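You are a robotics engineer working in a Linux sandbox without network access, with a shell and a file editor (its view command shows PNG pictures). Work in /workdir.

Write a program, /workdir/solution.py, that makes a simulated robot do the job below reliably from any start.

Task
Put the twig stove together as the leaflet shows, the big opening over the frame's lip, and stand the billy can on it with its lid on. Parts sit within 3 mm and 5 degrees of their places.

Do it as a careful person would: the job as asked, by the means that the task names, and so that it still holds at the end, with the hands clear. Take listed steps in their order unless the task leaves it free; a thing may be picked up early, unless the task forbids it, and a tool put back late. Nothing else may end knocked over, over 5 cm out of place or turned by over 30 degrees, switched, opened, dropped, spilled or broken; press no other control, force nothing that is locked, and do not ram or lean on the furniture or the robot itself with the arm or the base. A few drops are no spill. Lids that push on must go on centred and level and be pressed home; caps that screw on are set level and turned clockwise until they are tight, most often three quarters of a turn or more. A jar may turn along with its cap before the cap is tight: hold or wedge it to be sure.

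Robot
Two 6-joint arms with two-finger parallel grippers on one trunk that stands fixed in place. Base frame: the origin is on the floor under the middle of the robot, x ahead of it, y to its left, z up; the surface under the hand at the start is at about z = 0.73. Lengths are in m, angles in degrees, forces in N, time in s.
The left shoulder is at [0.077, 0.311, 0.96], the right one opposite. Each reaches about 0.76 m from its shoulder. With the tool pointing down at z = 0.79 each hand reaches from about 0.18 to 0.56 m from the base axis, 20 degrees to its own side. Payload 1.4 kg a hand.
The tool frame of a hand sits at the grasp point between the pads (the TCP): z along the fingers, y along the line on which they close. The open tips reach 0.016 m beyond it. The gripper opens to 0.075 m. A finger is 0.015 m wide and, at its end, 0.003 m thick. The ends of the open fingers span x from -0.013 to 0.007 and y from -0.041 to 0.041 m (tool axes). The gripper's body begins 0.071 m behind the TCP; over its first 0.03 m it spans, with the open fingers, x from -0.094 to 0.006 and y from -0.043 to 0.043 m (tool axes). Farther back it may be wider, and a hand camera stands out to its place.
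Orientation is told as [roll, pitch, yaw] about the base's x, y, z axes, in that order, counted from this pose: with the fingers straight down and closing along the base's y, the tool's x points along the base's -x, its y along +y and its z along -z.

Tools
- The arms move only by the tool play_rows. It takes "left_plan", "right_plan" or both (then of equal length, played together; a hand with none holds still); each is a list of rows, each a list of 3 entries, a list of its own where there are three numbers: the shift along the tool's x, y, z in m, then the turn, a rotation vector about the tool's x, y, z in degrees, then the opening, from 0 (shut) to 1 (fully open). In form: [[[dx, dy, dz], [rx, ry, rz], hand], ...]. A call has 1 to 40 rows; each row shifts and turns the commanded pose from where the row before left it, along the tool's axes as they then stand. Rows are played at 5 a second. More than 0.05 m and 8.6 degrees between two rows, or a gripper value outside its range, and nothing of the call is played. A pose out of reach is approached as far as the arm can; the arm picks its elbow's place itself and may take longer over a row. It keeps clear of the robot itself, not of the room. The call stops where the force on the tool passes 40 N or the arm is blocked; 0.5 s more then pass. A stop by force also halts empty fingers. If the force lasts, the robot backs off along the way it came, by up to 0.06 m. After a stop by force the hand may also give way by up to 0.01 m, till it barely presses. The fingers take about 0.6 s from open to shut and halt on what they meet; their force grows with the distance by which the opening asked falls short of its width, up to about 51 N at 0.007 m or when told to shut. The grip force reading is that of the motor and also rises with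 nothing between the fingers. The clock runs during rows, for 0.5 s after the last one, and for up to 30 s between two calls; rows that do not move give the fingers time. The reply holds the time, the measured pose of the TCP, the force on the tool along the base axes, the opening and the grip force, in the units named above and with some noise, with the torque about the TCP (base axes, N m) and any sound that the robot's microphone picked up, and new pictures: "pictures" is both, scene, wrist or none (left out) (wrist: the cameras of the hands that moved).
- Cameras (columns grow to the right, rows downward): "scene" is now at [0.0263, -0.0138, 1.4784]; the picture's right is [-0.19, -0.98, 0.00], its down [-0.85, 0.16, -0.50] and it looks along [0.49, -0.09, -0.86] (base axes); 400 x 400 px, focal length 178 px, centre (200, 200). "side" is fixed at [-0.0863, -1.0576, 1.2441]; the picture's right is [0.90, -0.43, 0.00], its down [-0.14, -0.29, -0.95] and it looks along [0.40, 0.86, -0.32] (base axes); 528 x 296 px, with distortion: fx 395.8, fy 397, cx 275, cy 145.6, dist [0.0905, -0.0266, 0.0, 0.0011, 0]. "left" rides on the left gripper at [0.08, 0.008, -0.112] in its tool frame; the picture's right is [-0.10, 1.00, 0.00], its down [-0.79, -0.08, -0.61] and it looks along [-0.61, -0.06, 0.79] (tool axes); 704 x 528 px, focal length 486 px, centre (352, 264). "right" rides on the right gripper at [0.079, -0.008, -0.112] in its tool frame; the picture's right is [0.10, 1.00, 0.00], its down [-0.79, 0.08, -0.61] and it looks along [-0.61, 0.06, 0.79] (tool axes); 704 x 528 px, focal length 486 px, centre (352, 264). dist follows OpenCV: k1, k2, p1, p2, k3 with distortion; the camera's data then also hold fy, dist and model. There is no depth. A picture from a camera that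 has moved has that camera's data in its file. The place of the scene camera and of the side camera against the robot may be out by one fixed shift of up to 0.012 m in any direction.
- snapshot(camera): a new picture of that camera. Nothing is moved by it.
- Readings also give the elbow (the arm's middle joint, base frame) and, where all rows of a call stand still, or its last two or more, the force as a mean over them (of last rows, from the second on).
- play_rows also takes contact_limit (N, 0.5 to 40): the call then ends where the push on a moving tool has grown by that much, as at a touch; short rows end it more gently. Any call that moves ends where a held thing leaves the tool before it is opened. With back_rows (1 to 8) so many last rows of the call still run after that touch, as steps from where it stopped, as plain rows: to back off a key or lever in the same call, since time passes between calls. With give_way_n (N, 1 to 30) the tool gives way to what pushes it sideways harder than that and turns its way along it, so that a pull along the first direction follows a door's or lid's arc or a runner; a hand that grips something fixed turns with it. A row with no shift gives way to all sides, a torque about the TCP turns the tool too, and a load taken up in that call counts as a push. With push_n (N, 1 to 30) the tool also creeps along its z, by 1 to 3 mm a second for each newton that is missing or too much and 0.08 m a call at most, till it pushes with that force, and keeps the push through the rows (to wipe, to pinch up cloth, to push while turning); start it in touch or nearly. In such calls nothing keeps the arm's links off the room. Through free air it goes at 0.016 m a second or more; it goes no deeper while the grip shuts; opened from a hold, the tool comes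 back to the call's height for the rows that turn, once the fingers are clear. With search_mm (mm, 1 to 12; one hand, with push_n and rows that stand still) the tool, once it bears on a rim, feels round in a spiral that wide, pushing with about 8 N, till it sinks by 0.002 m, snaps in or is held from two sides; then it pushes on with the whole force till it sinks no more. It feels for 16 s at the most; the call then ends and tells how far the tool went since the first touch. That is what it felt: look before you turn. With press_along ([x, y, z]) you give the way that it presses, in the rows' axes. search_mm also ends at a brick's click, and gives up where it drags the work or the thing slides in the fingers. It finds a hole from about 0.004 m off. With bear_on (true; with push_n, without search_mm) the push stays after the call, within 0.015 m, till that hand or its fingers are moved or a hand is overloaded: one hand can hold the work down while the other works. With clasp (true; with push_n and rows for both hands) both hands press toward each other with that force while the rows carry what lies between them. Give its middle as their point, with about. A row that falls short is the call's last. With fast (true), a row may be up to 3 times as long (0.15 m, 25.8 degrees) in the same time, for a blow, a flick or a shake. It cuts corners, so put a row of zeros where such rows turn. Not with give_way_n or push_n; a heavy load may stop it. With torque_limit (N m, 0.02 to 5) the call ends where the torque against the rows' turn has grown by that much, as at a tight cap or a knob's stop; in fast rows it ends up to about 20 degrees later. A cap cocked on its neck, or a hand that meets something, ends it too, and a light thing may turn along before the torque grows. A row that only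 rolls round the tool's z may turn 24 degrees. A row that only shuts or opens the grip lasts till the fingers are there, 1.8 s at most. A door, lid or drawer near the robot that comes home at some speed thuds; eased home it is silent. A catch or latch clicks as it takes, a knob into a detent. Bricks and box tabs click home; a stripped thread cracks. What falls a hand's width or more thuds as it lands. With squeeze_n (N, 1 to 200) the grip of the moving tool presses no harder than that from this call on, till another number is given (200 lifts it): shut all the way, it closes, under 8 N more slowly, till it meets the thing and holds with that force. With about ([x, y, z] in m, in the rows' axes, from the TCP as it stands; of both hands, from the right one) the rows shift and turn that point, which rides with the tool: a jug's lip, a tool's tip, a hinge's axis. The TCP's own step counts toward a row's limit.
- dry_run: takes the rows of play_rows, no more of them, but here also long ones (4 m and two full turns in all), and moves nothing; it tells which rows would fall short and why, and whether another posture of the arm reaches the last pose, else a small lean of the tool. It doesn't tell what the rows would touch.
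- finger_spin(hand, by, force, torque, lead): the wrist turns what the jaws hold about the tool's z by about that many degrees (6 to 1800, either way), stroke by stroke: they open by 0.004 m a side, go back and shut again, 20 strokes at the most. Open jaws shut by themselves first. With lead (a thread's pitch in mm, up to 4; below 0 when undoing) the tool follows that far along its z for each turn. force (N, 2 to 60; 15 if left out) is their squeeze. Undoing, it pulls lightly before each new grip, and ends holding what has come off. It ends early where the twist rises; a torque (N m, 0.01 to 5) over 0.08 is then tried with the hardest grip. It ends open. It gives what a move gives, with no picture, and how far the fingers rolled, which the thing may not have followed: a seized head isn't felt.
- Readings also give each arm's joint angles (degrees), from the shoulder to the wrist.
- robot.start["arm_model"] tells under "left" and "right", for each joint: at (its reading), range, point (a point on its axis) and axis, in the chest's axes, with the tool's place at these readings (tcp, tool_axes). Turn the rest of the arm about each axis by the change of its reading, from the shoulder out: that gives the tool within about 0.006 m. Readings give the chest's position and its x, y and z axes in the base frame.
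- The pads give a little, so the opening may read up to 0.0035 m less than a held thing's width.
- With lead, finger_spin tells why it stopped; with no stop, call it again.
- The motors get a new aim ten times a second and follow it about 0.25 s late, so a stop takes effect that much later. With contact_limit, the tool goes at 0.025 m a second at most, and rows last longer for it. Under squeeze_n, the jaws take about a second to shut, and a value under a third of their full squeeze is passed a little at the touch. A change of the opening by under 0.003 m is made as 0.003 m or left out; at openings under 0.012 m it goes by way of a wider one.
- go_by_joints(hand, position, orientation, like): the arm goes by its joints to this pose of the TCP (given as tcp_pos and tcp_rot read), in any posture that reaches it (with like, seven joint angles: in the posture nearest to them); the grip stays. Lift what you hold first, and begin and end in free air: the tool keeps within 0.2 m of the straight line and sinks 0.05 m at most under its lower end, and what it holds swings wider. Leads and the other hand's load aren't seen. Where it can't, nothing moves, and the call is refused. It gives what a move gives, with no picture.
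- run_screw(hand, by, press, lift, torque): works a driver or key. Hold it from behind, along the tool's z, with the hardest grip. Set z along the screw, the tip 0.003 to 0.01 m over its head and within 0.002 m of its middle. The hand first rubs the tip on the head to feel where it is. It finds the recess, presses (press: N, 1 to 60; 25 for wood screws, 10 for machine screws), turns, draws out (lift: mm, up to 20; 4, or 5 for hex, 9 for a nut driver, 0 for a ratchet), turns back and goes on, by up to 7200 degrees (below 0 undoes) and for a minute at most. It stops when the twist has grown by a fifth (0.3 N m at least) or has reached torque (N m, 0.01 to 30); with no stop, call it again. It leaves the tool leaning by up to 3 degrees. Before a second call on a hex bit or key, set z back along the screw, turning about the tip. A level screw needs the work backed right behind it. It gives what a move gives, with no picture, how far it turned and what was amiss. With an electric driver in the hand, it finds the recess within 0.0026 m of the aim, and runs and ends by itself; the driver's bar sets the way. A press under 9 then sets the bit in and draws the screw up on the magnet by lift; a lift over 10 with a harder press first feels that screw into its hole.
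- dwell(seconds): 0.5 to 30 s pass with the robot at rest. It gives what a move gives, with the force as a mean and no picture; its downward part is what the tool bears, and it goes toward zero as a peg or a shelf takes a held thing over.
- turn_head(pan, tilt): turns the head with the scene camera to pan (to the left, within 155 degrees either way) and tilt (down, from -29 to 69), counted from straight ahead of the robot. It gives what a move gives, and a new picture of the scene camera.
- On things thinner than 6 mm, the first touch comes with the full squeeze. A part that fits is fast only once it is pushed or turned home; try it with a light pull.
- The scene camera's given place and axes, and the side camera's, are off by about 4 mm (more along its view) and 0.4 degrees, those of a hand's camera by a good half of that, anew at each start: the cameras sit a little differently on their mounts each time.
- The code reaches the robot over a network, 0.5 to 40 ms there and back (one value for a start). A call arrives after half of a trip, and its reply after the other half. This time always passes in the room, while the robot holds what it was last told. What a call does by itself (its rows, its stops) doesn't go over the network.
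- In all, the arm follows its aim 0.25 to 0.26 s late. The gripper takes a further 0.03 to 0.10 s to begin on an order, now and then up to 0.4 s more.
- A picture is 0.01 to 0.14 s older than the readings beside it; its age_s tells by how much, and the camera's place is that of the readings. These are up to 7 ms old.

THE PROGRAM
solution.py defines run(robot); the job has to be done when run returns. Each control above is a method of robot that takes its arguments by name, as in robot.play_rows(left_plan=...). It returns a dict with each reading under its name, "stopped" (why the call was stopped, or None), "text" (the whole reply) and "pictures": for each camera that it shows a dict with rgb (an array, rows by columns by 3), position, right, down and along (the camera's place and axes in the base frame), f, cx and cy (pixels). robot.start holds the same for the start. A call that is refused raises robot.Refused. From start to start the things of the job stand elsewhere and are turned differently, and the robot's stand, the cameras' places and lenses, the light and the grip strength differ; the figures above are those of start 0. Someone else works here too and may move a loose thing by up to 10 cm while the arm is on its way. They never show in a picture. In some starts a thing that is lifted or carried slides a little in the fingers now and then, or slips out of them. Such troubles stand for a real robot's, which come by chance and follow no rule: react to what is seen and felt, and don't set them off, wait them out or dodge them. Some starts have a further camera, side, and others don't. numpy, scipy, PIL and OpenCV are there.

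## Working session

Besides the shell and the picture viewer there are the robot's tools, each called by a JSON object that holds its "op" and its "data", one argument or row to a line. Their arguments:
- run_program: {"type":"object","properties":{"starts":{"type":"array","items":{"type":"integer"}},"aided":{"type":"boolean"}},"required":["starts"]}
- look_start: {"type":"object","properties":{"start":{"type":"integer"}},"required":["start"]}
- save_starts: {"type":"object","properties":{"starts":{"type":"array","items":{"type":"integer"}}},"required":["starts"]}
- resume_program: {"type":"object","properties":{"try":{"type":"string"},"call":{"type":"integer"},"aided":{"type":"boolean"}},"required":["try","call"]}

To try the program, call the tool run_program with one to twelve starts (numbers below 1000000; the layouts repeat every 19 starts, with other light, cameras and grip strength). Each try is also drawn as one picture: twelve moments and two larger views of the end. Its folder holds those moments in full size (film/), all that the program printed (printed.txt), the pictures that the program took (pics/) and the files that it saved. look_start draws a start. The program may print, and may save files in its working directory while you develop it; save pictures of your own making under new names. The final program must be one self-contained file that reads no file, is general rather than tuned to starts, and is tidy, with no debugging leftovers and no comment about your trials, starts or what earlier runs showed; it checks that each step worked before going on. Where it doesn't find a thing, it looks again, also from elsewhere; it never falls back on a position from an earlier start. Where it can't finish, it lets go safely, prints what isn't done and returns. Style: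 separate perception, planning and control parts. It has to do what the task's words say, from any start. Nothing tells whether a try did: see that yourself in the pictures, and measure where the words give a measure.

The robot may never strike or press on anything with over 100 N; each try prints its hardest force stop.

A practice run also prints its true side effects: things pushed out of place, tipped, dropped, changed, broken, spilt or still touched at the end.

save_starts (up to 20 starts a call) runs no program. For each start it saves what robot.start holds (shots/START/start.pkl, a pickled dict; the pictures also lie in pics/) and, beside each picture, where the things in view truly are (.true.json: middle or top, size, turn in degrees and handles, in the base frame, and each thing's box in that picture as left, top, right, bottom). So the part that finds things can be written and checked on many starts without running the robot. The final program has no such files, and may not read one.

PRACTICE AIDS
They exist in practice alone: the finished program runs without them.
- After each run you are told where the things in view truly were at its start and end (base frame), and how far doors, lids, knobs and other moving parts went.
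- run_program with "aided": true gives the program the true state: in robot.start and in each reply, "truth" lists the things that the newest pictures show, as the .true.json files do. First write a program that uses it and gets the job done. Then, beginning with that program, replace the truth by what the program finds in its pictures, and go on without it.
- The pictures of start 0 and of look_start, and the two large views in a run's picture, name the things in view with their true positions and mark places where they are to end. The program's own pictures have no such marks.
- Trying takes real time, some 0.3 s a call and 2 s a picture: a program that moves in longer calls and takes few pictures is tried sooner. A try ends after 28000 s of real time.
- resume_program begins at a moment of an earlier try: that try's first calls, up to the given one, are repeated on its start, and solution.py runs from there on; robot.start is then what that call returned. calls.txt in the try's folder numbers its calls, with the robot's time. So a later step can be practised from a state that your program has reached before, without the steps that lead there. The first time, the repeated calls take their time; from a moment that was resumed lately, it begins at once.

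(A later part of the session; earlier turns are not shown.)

```bash
cd /workdir; ls; wc -l src/*; cat build.sh; cat src/01* src/02* src/03*
```

```text
__pycache__
build.sh
dev
pics
runs
shots
solution.py
src
src_v1
src_v2
src_v3
src_v4
src_v5
start0
tab.py
v
   113 src/01_geometry.py
   114 src/02_kinematics.py
   193 src/03_shapes.py
   191 src/04_vision.py
    57 src/05_survey.py
   326 src/06_world.py
   107 src/06x_fallen.py
   510 src/07_plan.py
   233 src/08_control.py
   569 src/09_job.py
  2413 total
#!/bin/sh
cd /workdir; cat src/0*.py > solution.py; [ "$1" = final ] || cat dev/hook.py >> solution.py; [ "$1" = drop ] && cat dev/hook2.py >> solution.py; python3 -c "import ast;ast.parse(open('solution.py').read())"
"""Put the twig stove together and stand the billy can on it, lid on.

Perception  fits edge models of the parts to the hand cameras' pictures and keeps one Kalman filter
            over the places of all things and over the errors of both arms.
Planning    picks the building site, the grips, the views and collision-free paths.
Control     plays paths on the soft arms and trims them by their readings.
The job     takes the leaflet's steps in order and checks each one.

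Poses are 4x4 matrices in metres. A small motion is a 6-vector: shift, then rotation vector.
"""
import copy
import functools
import itertools
from collections import Counter, namedtuple

import cv2
import numpy as np
from scipy.sparse.csgraph import dijkstra
from scipy.spatial import ConvexHull, KDTree
from scipy.spatial.distance import cdist
from scipy.spatial.transform import Rotation

MM = 0.001
DEG = np.pi / 180
BENCH_Z = 0.73
LEFT, RIGHT = 'left', 'right'


class Failure(Exception):
    """A step that did not work."""


# ======================================================================================================
# Geometry
# ======================================================================================================

def pose(rotation, position):
    result = np.eye(4)
    result[:3, :3], result[:3, 3] = rotation, position
    return result


def shift(x=0.0, y=0.0, z=0.0):
    return pose(np.eye(3), (x, y, z))


def turn(axis, degrees):
    return twist(np.eye(6)[3 + 'xyz'.index(axis)] * degrees * DEG)


def twist(motion):
    """The pose of a small motion, or the poses of many."""
    motion = np.asarray(motion, float)
    result = np.zeros(motion.shape[:-1] + (4, 4))
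    result[..., :3, :3] = Rotation.from_rotvec(motion[..., 3:]).as_matrix()
    result[..., :3, 3], result[..., 3, 3] = motion[..., :3], 1
    return result


def motion_between(a, b):
    """The motion, in a's axes, that takes pose a to pose b."""
    step = inverse(a) @ b
    return np.r_[step[:3, 3], Rotation.from_matrix(step[:3, :3]).as_rotvec()]


def inverse(a):
    return pose(a[:3, :3].T, -a[:3, :3].T @ a[:3, 3])


def apply(a, points):
    return points @ np.swapaxes(a[..., :3, :3], -1, -2) + (a[..., None, :3, 3] if a.ndim > 2 else a[:3, 3])


def adjoint(a):
    """Carries a small motion from a's axes to those that a is given in."""
    result = np.zeros((6, 6))
    result[:3, :3] = result[3:, 3:] = a[:3, :3]
    result[:3, 3:] = np.cross(a[:3, 3], a[:3, :3].T).T
    return result


def line(a, b, count):
    """Poses from a (left out) straight to b."""
    return a @ twist(np.linspace(0, 1, count + 1)[1:, None] * motion_between(a, b))


def gap(a, b):
    """How far apart two poses are, a turn counted by what it does 6 cm from the middle."""
    motion = motion_between(a, b)
    return np.hypot(np.linalg.norm(motion[:3]), 0.06 * np.linalg.norm(motion[3:]))


def raised(a, height):
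    return shift(z=height) @ a


def on_bench(x, y, yaw):
    return shift(x, y, BENCH_Z) @ turn('z', yaw)


def yaw_of(a):
    return np.arctan2(a[1, 0], a[0, 0]) / DEG


def upright(a):
    """The pose on the bench that is nearest to a."""
    return on_bench(*a[:2, 3], yaw_of(a))


def spread(millimetres, degrees):
    """Covariance of a small motion from its standard deviations (one or three of each)."""
    return np.diag(np.r_[np.ones(3) * millimetres * MM, np.ones(3) * degrees * DEG] ** 2)


# ======================================================================================================
# The arms' kinematics and shape
# ======================================================================================================

TOOL_DOWN = np.diag([-1.0, 1.0, -1.0, 1.0])
SHOULDER = {LEFT: np.array([0.06, 0.3, 0.96]), RIGHT: np.array([0.06, -0.3, 0.96])}
SHOULDER_LINK, UPPER_ARM, WRIST_LINK = 0.02, 0.264, 0.074
FOREARM, FOREARM_BEND = np.hypot(0.245, 0.06), np.arctan2(0.06, 0.245)
WRIST_TO_TCP = np.array([0.044, 0.0, 0.1663])
JOINT_LOW = np.array([-100, -40, 21, -88, -86, -118]) * DEG
JOINT_HIGH = np.array([100, 118, 165, 88, 86, 118]) * DEG
FULL_OPENING = 0.075
PAD_MIDDLE = 0.007                                   # ahead of the TCP

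Chain = namedtuple('Chain', 'tool points axes')


def _rotations(axis, angles):
    i, j = (axis + 1) % 3, (axis + 2) % 3
    result = np.zeros(np.shape(angles) + (3, 3))
    result[..., axis, axis] = 1
    result[..., i, i] = result[..., j, j] = np.cos(angles)
    result[..., j, i], result[..., i, j] = np.sin(angles), -np.sin(angles)
    return result


def _turned(x, y, angle):
    cos, sin = np.cos(angle), np.sin(angle)
    return cos * x - sin * y, sin * x + cos * y


def _span(elbow):
    return np.sqrt(UPPER_ARM ** 2 + FOREARM ** 2 + 2 * UPPER_ARM * FOREARM * np.cos(elbow - FOREARM_BEND))


def forward(side, joints):
    """Tool pose, joint points and joint axes for one or many sets of six joint angles."""
    swing, shoulder, elbow, pitch, bend, roll = np.moveaxis(joints, -1, 0)
    base = _rotations(2, swing)
    upper = base @ _rotations(1, shoulder)
    fore = base @ _rotations(1, shoulder + elbow - FOREARM_BEND)
    link = base @ _rotations(1, shoulder + elbow + pitch - np.pi)
    wrist = link @ _rotations(0, bend)
    points = [SHOULDER[side] + 0 * base[..., 0]]
    for step in (SHOULDER_LINK * base[..., 0], UPPER_ARM * upper[..., 2], FOREARM * fore[..., 2],
                 -WRIST_LINK * link[..., 2], 0):
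        points.append(points[-1] + step)
    tool = np.zeros(np.shape(swing) + (4, 4))
    tool[..., :3, :3] = wrist @ _rotations(2, roll) @ TOOL_DOWN[:3, :3]
    tool[..., :3, 3], tool[..., 3, 3] = points[-1] + tool[..., :3, :3] @ WRIST_TO_TCP, 1
    axes = [base[..., 2], base[..., 1], base[..., 1], base[..., 1], link[..., 0], wrist[..., 2]]
    return Chain(tool, np.stack(points, -2), np.stack(axes, -2))


def backward(side, tool, offset=0.0):
    """Joint angles for one or many tool poses, and their slack (below 0: out of reach).

    The slack is the least of the degrees left to the limits of joints that read offset too low, and of
    the stretch left in the arm, counted in steps of 1.5 mm.
    """
    wrist = tool[..., :3, 3] - tool[..., :3, :3] @ WRIST_TO_TCP - SHOULDER[side]
    swing = np.arctan2(wrist[..., 1], wrist[..., 0])
    (xx, xy), (zx, zy) = (_turned(tool[..., 0, k], tool[..., 1, k], -swing) for k in (0, 2))
    bend, lean = np.arcsin(np.clip(zy, -1, 1)), np.arctan2(-zx, -tool[..., 2, 2])
    xz, xx = _turned(tool[..., 2, 0], xx, -lean)
    roll = np.arctan2(-_turned(xy, xz, -bend)[0], -xx)
    out = np.hypot(wrist[..., 0], wrist[..., 1]) - SHOULDER_LINK + WRIST_LINK * np.sin(lean)
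    up = wrist[..., 2] + WRIST_LINK * np.cos(lean)
    span = np.hypot(out, up)
    fold = np.arccos(np.clip((span ** 2 - UPPER_ARM ** 2 - FOREARM ** 2) / (2 * UPPER_ARM * FOREARM), -1, 1))
    shoulder = np.arctan2(out, up) - np.arctan2(FOREARM * np.sin(fold), UPPER_ARM + FOREARM * np.cos(fold))
    elbow = fold + FOREARM_BEND
    joints = np.stack([swing, shoulder, elbow, lean - shoulder - elbow + np.pi, bend, roll], -1)
    read = joints - offset
    slack = np.minimum(read - JOINT_LOW, JOINT_HIGH - read).min(-1) / DEG
    stretch = _span(JOINT_LOW[2]) - _span(read[..., 2]) - np.maximum(span - UPPER_ARM - FOREARM, 0)
    return joints, np.minimum(slack, stretch / (1.5 * MM))


def jacobian(side, joints):
    """The tool's small motion, in base axes about the base's origin, for each joint's turn."""
    chain = forward(side, joints)
    return np.hstack([np.cross(chain.points, chain.axes), chain.axes]).T


def gravity_levers(side, joints):
    """The lever with which the arm's own weight turns each joint."""
    chain = forward(side, joints)
    hand = apply(chain.tool, np.array([[-0.04, 0.0, -0.12]]))
    forearm = chain.points[..., 2:4, :].mean(-2, keepdims=True)
    middles = hand + np.array([0, 0.4, 0.4, 0, 0, 0])[:, None] * (forearm - hand)
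    return (np.cross(middles - chain.points, (0, 0, -1)) * chain.axes).sum(-1)


FINGER_BALLS = np.array([(0, 2, 12, 4), (-1, 3, 3, 6), (-3, 4, -8, 8), (-4, 5, -20, 10), (-3, 7, -35, 11),
                         (-20, 6, -33, 10), (-4, 9, -53, 13), (-28, 9, -51, 13), (-54, 8, -56, 12),
                         (-80, 8, -62, 12)]) * MM
HAND_BALLS = np.array([(x, y, -77, 19) for x in (-8, -44, -80) for y in (-30, 0, 30)]
                      + [(-44, 0, z, 35) for z in (-105, -135, -166, -190)]
                      + [(88, 0, -123, 31), (50, 0, -123, 14), (10, 0, -123, 14)]) * MM


def arm_balls(side, joints, opening, load=()):
    """Centres and radii of balls that stand for an arm in one or many postures; load is in tool axes."""
    chain = forward(side, joints)
    finger = FINGER_BALLS + (0, opening * FULL_OPENING / 2, 0, 0)
    hand = np.vstack([finger, finger * (1, -1, 1, 1), HAND_BALLS, np.reshape(load, (-1, 4))])
    elbow, wrist, centre = (chain.points[..., k, :] for k in (2, 3, 4))
    links = [elbow + (wrist - elbow) * t for t in (0, 0.25, 0.5, 0.75, 1)]
    links.append(centre + 0.056 * chain.axes[..., 4, :])
    centres = np.concatenate([apply(chain.tool, hand[:, :3]), np.stack(links, -2)], -2)
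    return centres, np.r_[hand[:, 3], 0.06, 0.05, 0.045, 0.045, 0.042, 0.04]


# ======================================================================================================
# The kit: shapes (in mm here, in m once built) and the places that the leaflet shows
# ======================================================================================================

Mark = namedtuple('Mark', 'shape turns rest')


class Shape:
    """A thing's edges for the cameras, and its bulk for sight lines and clearance."""

    def __init__(self, symmetry=1, sheet=False):
        self.symmetry, self.sheet, self.mark = symmetry, sheet, None
        self.look_alikes = []                            # other poses in which it shows much the same edges
        self.points, self.directions = np.zeros((0, 3)), np.zeros((0, 3))
        self.boxes, self.rounds = np.zeros((0, 3, 2)), []

    def edges(self, corners, closed=False):
        corners = np.array(list(corners) + list(corners[:1]) * closed, float) * MM
        for a, b in zip(corners, corners[1:]):
            length = np.linalg.norm(b - a)
            count = max(1, round(length / (3 * MM)))
            self.points = np.vstack([self.points, a + (b - a) * (np.arange(count)[:, None] + 0.5) / count])
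            self.directions = np.vstack([self.directions, np.tile((b - a) / length, (count, 1))])

    def circle(self, centre, radius, axes=(0, 1)):
        angles = np.linspace(0, 2 * np.pi, max(12, round(2 * radius)), endpoint=False)[:, None]
        u, v = np.eye(3)[list(axes)]
        outward, along = np.cos(angles) * u + np.sin(angles) * v, np.cos(angles) * v - np.sin(angles) * u
        self.points = np.vstack([self.points, (centre + radius * outward) * MM])
        self.directions = np.vstack([self.directions, along])

    def bulk(self, x, y, z):
        self.boxes = np.vstack([self.boxes, np.sort([[x, y, z]]) * MM])

    def box(self, x, y, z):
        self.bulk(x, y, z)
        plan = [(x[0], y[0]), (x[1], y[0]), (x[1], y[1]), (x[0], y[1])]
        for height in z:
            self.edges([(*corner, height) for corner in plan], closed=True)
        for corner in plan:
            self.edges([(*corner, height) for height in z])

    def cylinder(self, radius, z, hollow=False):
        self.rounds.append((radius * MM, z[0] * MM, z[1] * MM, hollow))
        for height in z:
            self.circle((0, 0, height), radius)

    def marked_box(self, x, y, z, turns):
        """Adds the one box that tells which of so many turns an otherwise regular thing has."""
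        self.mark = Mark(Shape(), turns, copy.copy(self))
        self.mark.shape.box(x, y, z)
        self.box(x, y, z)

    def outline(self, eye):
        """Edge points and their directions, with the flanks of round parts as seen from eye."""
        points, directions = [self.points], [self.directions]
        for radius, low, high, _ in self.rounds:
            heights = np.arange(low + 3 * MM, high - 2 * MM, 2 * MM)[:, None]
            half = np.arccos(radius / max(np.hypot(*eye[:2]), radius))
            for angle in np.arctan2(eye[1], eye[0]) + np.array([-half, half]):
                points.append(radius * np.array([np.cos(angle), np.sin(angle), 0]) + heights * (0, 0, 1))
                directions.append(0 * heights + (0, 0, 1))
        return np.vstack(points), np.vstack(directions)

    def edge_on(self, eye):
        """Whether eye sees too little of a sheet's face to tell its pose."""
        return self.sheet and abs(eye[1]) < 0.2 * np.linalg.norm(eye - self.points.mean(0))

    def hides(self, eye, points):
        """Which points the shape hides from eye."""
        rays = eye - points
        rays[abs(rays) < 1e-9] = 1e-9
        inside = 0.1 * MM
        low = (self.boxes[:, :, 0] + inside - points[:, None]) / rays[:, None]
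        high = (self.boxes[:, :, 1] - inside - points[:, None]) / rays[:, None]
        enter, leave = np.minimum(low, high).max(2), np.maximum(low, high).min(2)
        hidden = ((enter < leave) & (leave > 0) & (enter < 1)).any(1)
        for radius, bottom, top, hollow in self.rounds:
            square = (rays[:, :2] ** 2).sum(1)
            middle = -(rays[:, :2] * points[:, :2]).sum(1) / square
            reach = middle ** 2 - ((points[:, :2] ** 2).sum(1) - (radius - inside) ** 2) / square
            walls = middle + np.sqrt(np.maximum(reach, 0)) * [[-1], [1]]
            ends = np.sort(([[bottom + inside], [top - inside]] - points[:, 2]) / rays[:, 2], 0)
            if hollow:
                met = ((walls > np.maximum(ends[0], 0)) & (walls < np.minimum(ends[1], 1))).any(0)
            else:
                met = np.maximum(np.maximum(walls[0], ends[0]), 0) < np.minimum(np.minimum(walls[1], ends[1]), 1)
            hidden |= met & (reach > 0)
        return hidden

    def distance(self, points):
        """Distance of points from the bulk, below 0 inside it."""
        beyond = [np.maximum(box[:, 0] - points, points - box[:, 1]) for box in self.boxes]
        for radius, bottom, top, hollow in self.rounds:
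            outside = np.hypot(points[..., 0], points[..., 1]) - radius
            beyond.append(np.stack([np.maximum(outside, -outside - 3 * MM) if hollow else outside,
                                    np.maximum(bottom - points[..., 2], points[..., 2] - top)], -1))
        return np.min([np.linalg.norm(np.maximum(b, 0), axis=-1) + np.minimum(b.max(-1), 0) for b in beyond], 0)

    def skeleton(self):
        """Edge points that lie about 16 mm apart."""
        cells = np.round(self.points / (16 * MM))
        outer_first = np.argsort(-np.linalg.norm(self.points - self.points.mean(0), axis=1))
        return self.points[outer_first[np.unique(cells[outer_first], axis=0, return_index=True)[1]]]


def frame_shape():
    shape = Shape()
    shape.box((-62, 62), (-62, 62), (8, 12))
    for a, b in itertools.product((-1, 1), repeat=2):
        shape.bulk((45 * a, 59 * a), (45 * b, 59 * b), (12, 99))
        for x, y in ((59, 59), (59, 45), (45, 59), (45, 45), (45, 50.6), (45, 53.4), (50.6, 45), (53.4, 45)):
            shape.edges([(a * x, b * y, 14), (a * x, b * y, 96)])
        for z in (12, 100):
            shape.edges([(45 * a, 59 * b, z), (59 * a, 59 * b, z), (59 * a, 45 * b, z)])
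    shape.marked_box((-39, 39), (-98, -95), (8, 19.5), turns=4)
    shape.bulk((-39, 39), (-98, -62), (8, 10))
    for x, z in itertools.product((-39, 39), (8, 10)):
        shape.edges([(x, -95, z), (x, -62, z)])
    return shape


def grate_shape():
    shape = Shape(symmetry=2)
    for y in range(-39, 40, 13):
        shape.box((-49, 49), (y - 4, y + 4), (15, 17.5))
    for x in (-41.5, 41.5):
        shape.box((x - 1.5, x + 1.5), (-49, 49), (0, 15))
    shape.box((-3.1, 3.1), (-13, 13), (17.5, 37.6))
    return shape


def plate_shape(feed):
    shape = Shape(symmetry=2, sheet=True)
    notch = ((-4, 100), (-1.7, 97.5), (-1.7, 92), (1.7, 92), (1.7, 97.5), (4, 100))
    top = [] if feed else [(middle + x, z) for middle in (-24, 24) for x, z in notch]
    for y in (-1, 1):
        shape.edges([(x, y, z) for x, z in [(-49.5, 0), (-49.5, 100), *top, (49.5, 100), (49.5, 0)]], closed=True)
        for x, z in itertools.product(range(-32, 33, 16), (11,) if feed else (11, 78)):
            shape.circle((x, y, z), 3.7, axes=(0, 2))
        for a, b in [((-25, 30), (25, 30)), ((-25, 74), (25, 74)), ((-30, 35), (-30, 69)), ((30, 35), (30, 69))] * feed:
            shape.edges([(a[0], y, a[1]), (b[0], y, b[1])])
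    shape.bulk((-49.5, 49.5), (-1, 1), (0, 100))
    return shape


def bar_shape():
    shape = Shape(symmetry=2, sheet=True)
    half = [(55, 0), (58, -6), (64, -6), (64, 24)]
    for y in (-1, 1):
        shape.edges([(x, y, z) for x, z in half + [(-x, z) for x, z in half[::-1]]], closed=True)
    shape.bulk((-64, 64), (-1, 1), (0, 24))
    return shape


def can_shape():
    shape = Shape()
    shape.cylinder(44, (2, 68), hollow=True)
    for z in (3, 68):
        shape.circle((0, 0, z), 41.1)
    shape.marked_box((44, 84.8), (-6.5, 6.5), (46.5, 55.8), turns=24)
    return shape


def lid_shape():
    shape = Shape(symmetry=0)
    for radius, heights in ((40.2, (0.4, 7)), (44.75, (7.1, 9.8)), (6.8, (10, 18)), (9.7, (18, 29.6))):
        shape.cylinder(radius, heights)
    return shape


def block_shape(width, depth, height, symmetry):
    shape = Shape(symmetry)
    shape.box((-width / 2, width / 2), (-depth / 2, depth / 2), (0, height))
    return shape


FRAME, GRATE, BAR, CAN, LID = frame_shape(), grate_shape(), bar_shape(), can_shape(), lid_shape()
FEED_PLATE, VENT_PLATE = plate_shape(feed=True), plate_shape(feed=False)
RACK, REST = block_shape(124.8, 189.4, 22, symmetry=1), block_shape(80, 70, 15.6, symmetry=2)

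RACK_SLOTS = [shift(0, y * MM, 6 * MM) @ turn('x', 2.4) for y in (-75, -25, 25, 75)]
RACK.look_alikes = [shift(0, y * MM) @ turn('z', angle) for y in (0, -50, 50) for angle in (0, 180)][1:]
REST_SLOTS = [shift(0, y * MM, 7.6 * MM) for y in (-21, 21)]

GRATE_SEAT = shift(z=12 * MM)
FEED_SEAT, *VENT_SEATS = (turn('z', angle) @ shift(0, -52 * MM, 12 * MM) for angle in (0, 90, 180, 270))
BAR_SEATS = [shift(0, y * MM, 104 * MM) for y in (-24, 24)]
CAN_SEAT = shift(z=128 * MM)
LID_SEAT = shift(z=61 * MM)
```

```bash
cd /workdir; cat src/04* src/05*
```

```text
# ======================================================================================================
# Perception: fitting edge models to one picture
# ======================================================================================================

Edges = namedtuple('Edges', 'points pixels normals slopes')
Fit = namedtuple('Fit', 'pose information pull share count merit')      # share of its points that meet an edge
NO_FIT = Fit(None, None, None, 0.0, 0, -np.inf)

ORIENTATIONS = 8
EDGE_NOISE, MODEL_ERROR = 0.65, 0.2 * MM             # in pixels, and on the thing
NEAREST = 0.06
INDEPENDENT_POINTS = 40
CHANCE_HITS = 0.3


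def camera_pose(picture):
    u, _, v = np.linalg.svd(np.array([picture['right'], picture['down'], picture['along']]).T)
    return pose(u @ v, picture['position'])


def project(picture, points):
    """Pixels of points that are given in the camera's axes."""
    depth = np.maximum(points[..., 2:], 0.01)
    return points[..., :2] / depth * picture['f'] + (picture['cx'] - 0.5, picture['cy'] - 0.5)


def free_view(picture, mount, opening):
    """The part of a hand camera's picture that its own gripper leaves free."""
    free = np.ones(picture['rgb'].shape[:2], np.uint8)
    finger = np.array([(8, -1, 17), (-9, -1, 17), (8, 4, 17), (-9, 4, 17), (9, 13, -40), (9, 25, -66),
                       (9, -1, -66), (-60, -1, -66), (-60, 25, -66)]) * MM + (0, opening * FULL_OPENING / 2, 0)
    body = np.array(list(itertools.product((-90, 9), (-48, 48), (-66, -110)))) * MM
    for part in (finger, finger * (1, -1, 1), body):
        corners = project(picture, apply(inverse(mount), part))
        cv2.fillConvexPoly(free, cv2.convexHull(corners.astype(np.int32)), 0)
    return cv2.erode(free, np.ones((13, 13), np.uint8), borderValue=0) > 0


def visible_edges(picture, free, place, members, blocked):
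    """The edge points that a camera sees of a rigid group.

    place is the group's pose in the camera's axes, members are (shape, pose in the group), and blocked
    tells for points in the camera's axes whether something else hides them.
    """
    eye = inverse(place)[:3, 3]
    outlines = [shape.outline(apply(inverse(at), eye)) for shape, at in members]
    points = np.vstack([apply(at, p) for (p, _), (_, at) in zip(outlines, members)])
    directions = np.vstack([d @ at[:3, :3].T for (_, d), (_, at) in zip(outlines, members)])
    seen = apply(place, points)
    pixels = project(picture, seen)
    tangents = project(picture, apply(place, points + directions * MM)) - pixels
    lengths = np.linalg.norm(tangents, axis=1) + 1e-9
    keep = ((seen[:, 2] > NEAREST) & (lengths * seen[:, 2] > 0.25 * MM * picture['f'])
            & (pixels > 0).all(1) & (pixels < free.shape[::-1]).all(1))
    keep[keep] = free[pixels[keep, 1].astype(int), pixels[keep, 0].astype(int)]
    for shape, at in members:
        keep[keep] = ~shape.hides(apply(inverse(at), eye), apply(inverse(at), points[keep]))
    keep[keep] = ~blocked(seen[keep])
    normals = tangents[keep, ::-1] * (-1, 1) / lengths[keep, None]
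    seen = seen[keep]
    across = np.column_stack([normals, -(normals * seen[:, :2]).sum(1) / seen[:, 2]]) * picture['f'] / seen[:, 2:]
    across = across @ place[:3, :3]
    slopes = np.hstack([across, np.cross(points[keep], across)])
    return Edges(points[keep], pixels[keep], normals, slopes)


def edge_information(slopes, weights):
    """Weights of edge points as measurements; neighbours share their errors, so they count for less."""
    variances = EDGE_NOISE ** 2 + ((MODEL_ERROR * slopes[:, :3]) ** 2).sum(1)
    weights = weights * min(1, INDEPENDENT_POINTS / (weights.sum() + 1e-9)) / variances
    return slopes.T @ (slopes * weights[:, None]), weights


class Photo:
    """A hand camera's picture, prepared for finding edge models in it."""

    def __init__(self, picture, free):
        self.picture, self.free = picture, free
        image = picture['rgb'].astype(np.float32)
        self.image = cv2.GaussianBlur(np.log(image + 0.35 * np.median(image)), (0, 0), 0.7)
        self.random = np.random.default_rng(0)
        self.levels = self._edge_maps()

    def _edge_maps(self):
        """How edge-like each pixel is for each orientation, at four degrees of blur."""
        gx, gy = (cv2.Sobel(self.image, cv2.CV_32F, *order, scale=1 / 8) for order in ((1, 0), (0, 1)))
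        xx, xy, yy = (cv2.blur(cv2.transform(g, np.full((1, 3), 1 / 3)), (3, 3)) for g in (gx * gx, gx * gy, gy * gy))
        angles = np.arange(ORIENTATIONS) * np.pi / ORIENTATIONS
        across = [np.sqrt(np.maximum(c * c * xx + 2 * c * s * xy + s * s * yy, 0))
                  for c, s in zip(np.cos(angles).tolist(), np.sin(angles).tolist())]
        pyramids = []
        for k in range(ORIENTATIONS):
            strength = np.maximum(across[k] - across[k - ORIENTATIONS // 2], 0) * self.free
            pyramid = [strength / (strength + 0.03)]
            for _ in range(3):
                pyramid.append(cv2.pyrDown(pyramid[-1]))
            pyramids.append([np.pad(cv2.GaussianBlur(m, (0, 0), 0.7) - 0.7 * cv2.GaussianBlur(m, (0, 0), 3), 1)
                             for m in pyramid])
        return [np.array(maps) for maps in zip(*pyramids)]

    def _scores(self, edges, places, level):
        maps = self.levels[level]
        bins = np.round(np.arctan2(edges.normals[:, 1], edges.normals[:, 0]) / np.pi * ORIENTATIONS).astype(int)
        pixels = project(self.picture, apply(places.astype(np.float32), edges.points.astype(np.float32)))
        cells = np.clip(pixels / 2 ** level + 1.5, 0, np.array(maps.shape[:0:-1]) - 1).astype(int)
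        return maps[bins % ORIENTATIONS, cells[..., 1], cells[..., 0]].mean(1)

    def outline_scores(self, corners, level):
        """How well the sides of many polygons (camera's axes) meet edges."""
        maps, pixels = self.levels[level], project(self.picture, corners).astype(np.float32)
        sides, lengths = np.roll(pixels, -1, 1) - pixels, np.linalg.norm(np.roll(corners[0], -1, 0) - corners[0], axis=1)
        bins = np.round(np.arctan2(sides[..., 0], -sides[..., 1]) / np.pi * ORIENTATIONS).astype(int) % ORIENTATIONS
        points = pixels[:, :, None] + sides[:, :, None] * np.linspace(0.07, 0.93, 8, dtype=np.float32)[:, None]
        cells = np.clip(points / 2 ** level + 1.5, 0, np.array(maps.shape[:0:-1], np.float32) - 1).astype(np.int32)
        return maps[bins[..., None], cells[..., 1], cells[..., 0]].mean(2) @ np.sqrt(lengths)

    def _draw(self, covariance, count):
        return self.random.normal(size=(count, 6)) @ np.linalg.cholesky(covariance).T

    def _search(self, edges, place, covariance, modes):
        """Poses near place at which the edges fit well, with their scores: a coarse to fine random search."""
        total = len(edges.points)
        edges = Edges(*(column[::max(1, total // 130)] for column in edges))
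        metric = edges.slopes.T @ edges.slopes / len(edges.points)
        prior = np.linalg.inv(covariance)
        start = int(np.clip(np.log2(np.sqrt(np.trace(metric @ covariance)) / 2.5), 0, 2))
        volume = np.sqrt(np.linalg.det(np.eye(6) + covariance @ metric / 4 ** start))
        motions = self._draw(covariance, int(np.clip(30 * volume, 300, 6000)))
        motions = motions[np.argsort(-self._scores(edges, place @ twist(motions), start))]
        found = []
        while len(motions) and len(found) < modes:
            best, apart = motions[:1], motions - motions[0]
            motions = motions[((apart @ metric) * apart).sum(1) > 4 ** (start + 1)]
            for level in (start, start, max(start - 1, 0), max(start - 1, 0), 0):
                steps = self._draw(np.linalg.inv(metric / 4 ** level / 0.7 + prior), 160)
                trials = np.vstack([best, best[np.arange(160) % len(best)] + steps])
                scores = self._scores(edges, place @ twist(trials), level) - 0.002 * ((trials @ prior) * trials).sum(1)
                best = trials[np.argsort(-scores)[:8]]
            found.append((scores.max() * np.sqrt(total), place @ twist(best[0])))
        return found

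    def _nearest_edges(self, edges, blur):
        """For each edge point the offset to the picture's nearest edge, and that edge's weight."""
        span = np.arange(-int(2.5 * blur) - 1.5, int(2.5 * blur) + 1.6, 0.5)
        profile = 0
        for along in range(-2, 3):
            centres = edges.pixels + along * edges.normals[:, ::-1] * (-1, 1)
            grid = (centres[:, None] + span[:, None] * edges.normals[:, None]).astype(np.float32)
            profile = profile + cv2.remap(self.image, grid, None, cv2.INTER_LINEAR, borderMode=cv2.BORDER_REPLICATE)
        slope = np.sqrt((((profile[:, 2:] - profile[:, :-2]) / 5) ** 2).mean(2))
        before, middle, after, span = slope[:, :-2], slope[:, 1:-1], slope[:, 2:], span[2:-2]
        merit = np.minimum(middle, 0.08) * (middle >= before) * (middle > after) * np.exp(-0.5 * (span / blur) ** 2)
        peak = np.arange(len(merit)), merit.argmax(1)
        vertex = 0.25 * (before - after)[peak] / ((before - 2 * middle + after)[peak] - 1e-9)
        weights = np.clip((middle[peak] - 0.007) / 0.025, 0, 1) * (merit[peak] > 0)
        return span[peak[1]] + np.clip(vertex, -0.5, 0.5), weights

    def _refine(self, edges_at, place, expected, covariance):
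        prior = np.linalg.inv(covariance)
        for blur in (2.0, 1.4, 1.0, 1.0):
            edges = edges_at(place)
            if len(edges.points) < 12:
                return NO_FIT
            offsets, strengths = self._nearest_edges(edges, blur)
            motion, back = np.zeros(6), motion_between(place, expected)
            for _ in range(4):
                misses = offsets - edges.slopes @ motion
                information, weights = edge_information(edges.slopes, strengths / (1 + (misses / (0.5 * blur)) ** 2))
                motion = np.linalg.solve(information + prior, edges.slopes.T @ (weights * offsets) + prior @ back)
            place = place @ twist(motion)
        misses = offsets - edges.slopes @ motion
        hits = strengths * (abs(misses) < 1)
        merit = (hits - CHANCE_HITS).sum() - back @ prior @ back
        return Fit(place, information, edges.slopes.T @ (weights * misses), hits.mean(), len(hits), merit)

    def match(self, members, guesses, covariance, blocked):
        """The best fit of a rigid group near any of the guessed poses (camera's axes)."""
        def edges_at(place):
            return visible_edges(self.picture, self.free, place, members, blocked)

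        found = []
        for guess in guesses:
            edges = edges_at(guess)
            if len(edges.points) >= 12:
                modes = 6 if len(guesses) == 1 else 2
                found += [(*mode, guess) for mode in self._search(edges, guess, covariance, modes)]
        found.sort(key=lambda mode: -mode[0])
        fits = [self._refine(edges_at, place, guess, covariance) for _, place, guess in found[:2 + len(guesses) // 3]]
        return max(fits, key=lambda fit: fit.merit, default=NO_FIT)



# ======================================================================================================
# Perception: likely places of a thing in the head camera's picture
# ======================================================================================================

Tint = namedtuple('Tint', 'mean scatter')            # log brightness, red over green, green over blue
Blob = namedtuple('Blob', 'tint height radius')

BENCH_TINT = Tint((0, 0, 0), (0.13, 0.017, 0.022))
IRON = Tint((-0.42, -0.01, -0.04), (0.13, 0.017, 0.025))
RUST = Tint((-0.29, 0.04, -0.03), (0.14, 0.02, 0.025))
TAN = Tint((-0.21, 0.08, 0.17), (0.2, 0.03, 0.06))
GREEN = Tint((-0.35, -0.16, 0.16), (0.22, 0.07, 0.07))

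CELL = 5 * MM
WORK_MIDDLE, WORK_RADIUS = (0.48, 0.0), 0.52         # the kit lies before the robot
BENCH_GRID = np.stack(np.meshgrid(np.arange(0.2, 0.8, CELL), np.arange(-0.56, 0.56, CELL), indexing='ij'), -1)


def bench_colours(picture, height):
    """For each cell of the bench the colour that shows at that height over it, against the bench's own."""
    points = np.dstack([BENCH_GRID, np.full(BENCH_GRID.shape[:2], BENCH_Z + height)])
    pixels = project(picture, apply(inverse(camera_pose(picture)), points)).astype(np.float32)
    image = cv2.remap(picture['rgb'].astype(np.float32), pixels, None, cv2.INTER_LINEAR)
    red, green, blue = np.moveaxis(np.log(cv2.GaussianBlur(image, (0, 0), 1) + 8), -1, 0)
    colours = np.dstack([(red + green + blue) / 3, red - green, green - blue])
    return colours - np.median(colours[(abs(BENCH_GRID - WORK_MIDDLE) < (0.17, 0.35)).all(-1)], 0)


def likeness(colours, tint):
    return np.exp(-0.5 * (((colours - tint.mean) / tint.scatter) ** 2).sum(-1))


def free_to_the_left(picture, outline):
    """The y up to which the bench is bare to the left of the things that have these outline points."""
    eye = np.array(picture['position'])
    shadow = eye + (outline - eye) * (BENCH_Z - eye[2]) / (outline[:, 2:] - eye[2])
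    x, y = np.moveaxis(BENCH_GRID, -1, 0)
    strip = (y > shadow[:, 1].max() + 20 * MM) & (abs(x - 0.51) < 0.14)
    coloured = np.linalg.norm(bench_colours(picture, 0)[..., 1:], axis=-1) > 0.08
    taken = (coloured & strip).sum(0) >= 3
    return y[0, taken.argmax() if taken.any() else -1] - 10 * MM


def likely_place(picture, blob, tints, taken):
    """The bench point at which a blob of these tints stands out most; taken are (point, radius) to skip."""
    colours = bench_colours(picture, blob.height)
    own = np.max([likeness(colours, tint) for tint in tints], 0)
    share = own / (own + likeness(colours, BENCH_TINT) + 0.03)
    distance = np.hypot(*np.mgrid[-30:31, -30:31]) * CELL
    disc, ring = distance < blob.radius, abs(distance - 1.5 * blob.radius - 10 * MM) < 10 * MM
    score = cv2.filter2D(share, -1, disc / disc.sum() - ring / ring.sum())
    score *= np.exp(-(np.linalg.norm(BENCH_GRID - WORK_MIDDLE, axis=-1) / WORK_RADIUS) ** 16)
    for point, radius in taken:
        score[np.linalg.norm(BENCH_GRID - point, axis=-1) < radius] = -1
    return BENCH_GRID[np.unravel_index(score.argmax(), score.shape)]
```

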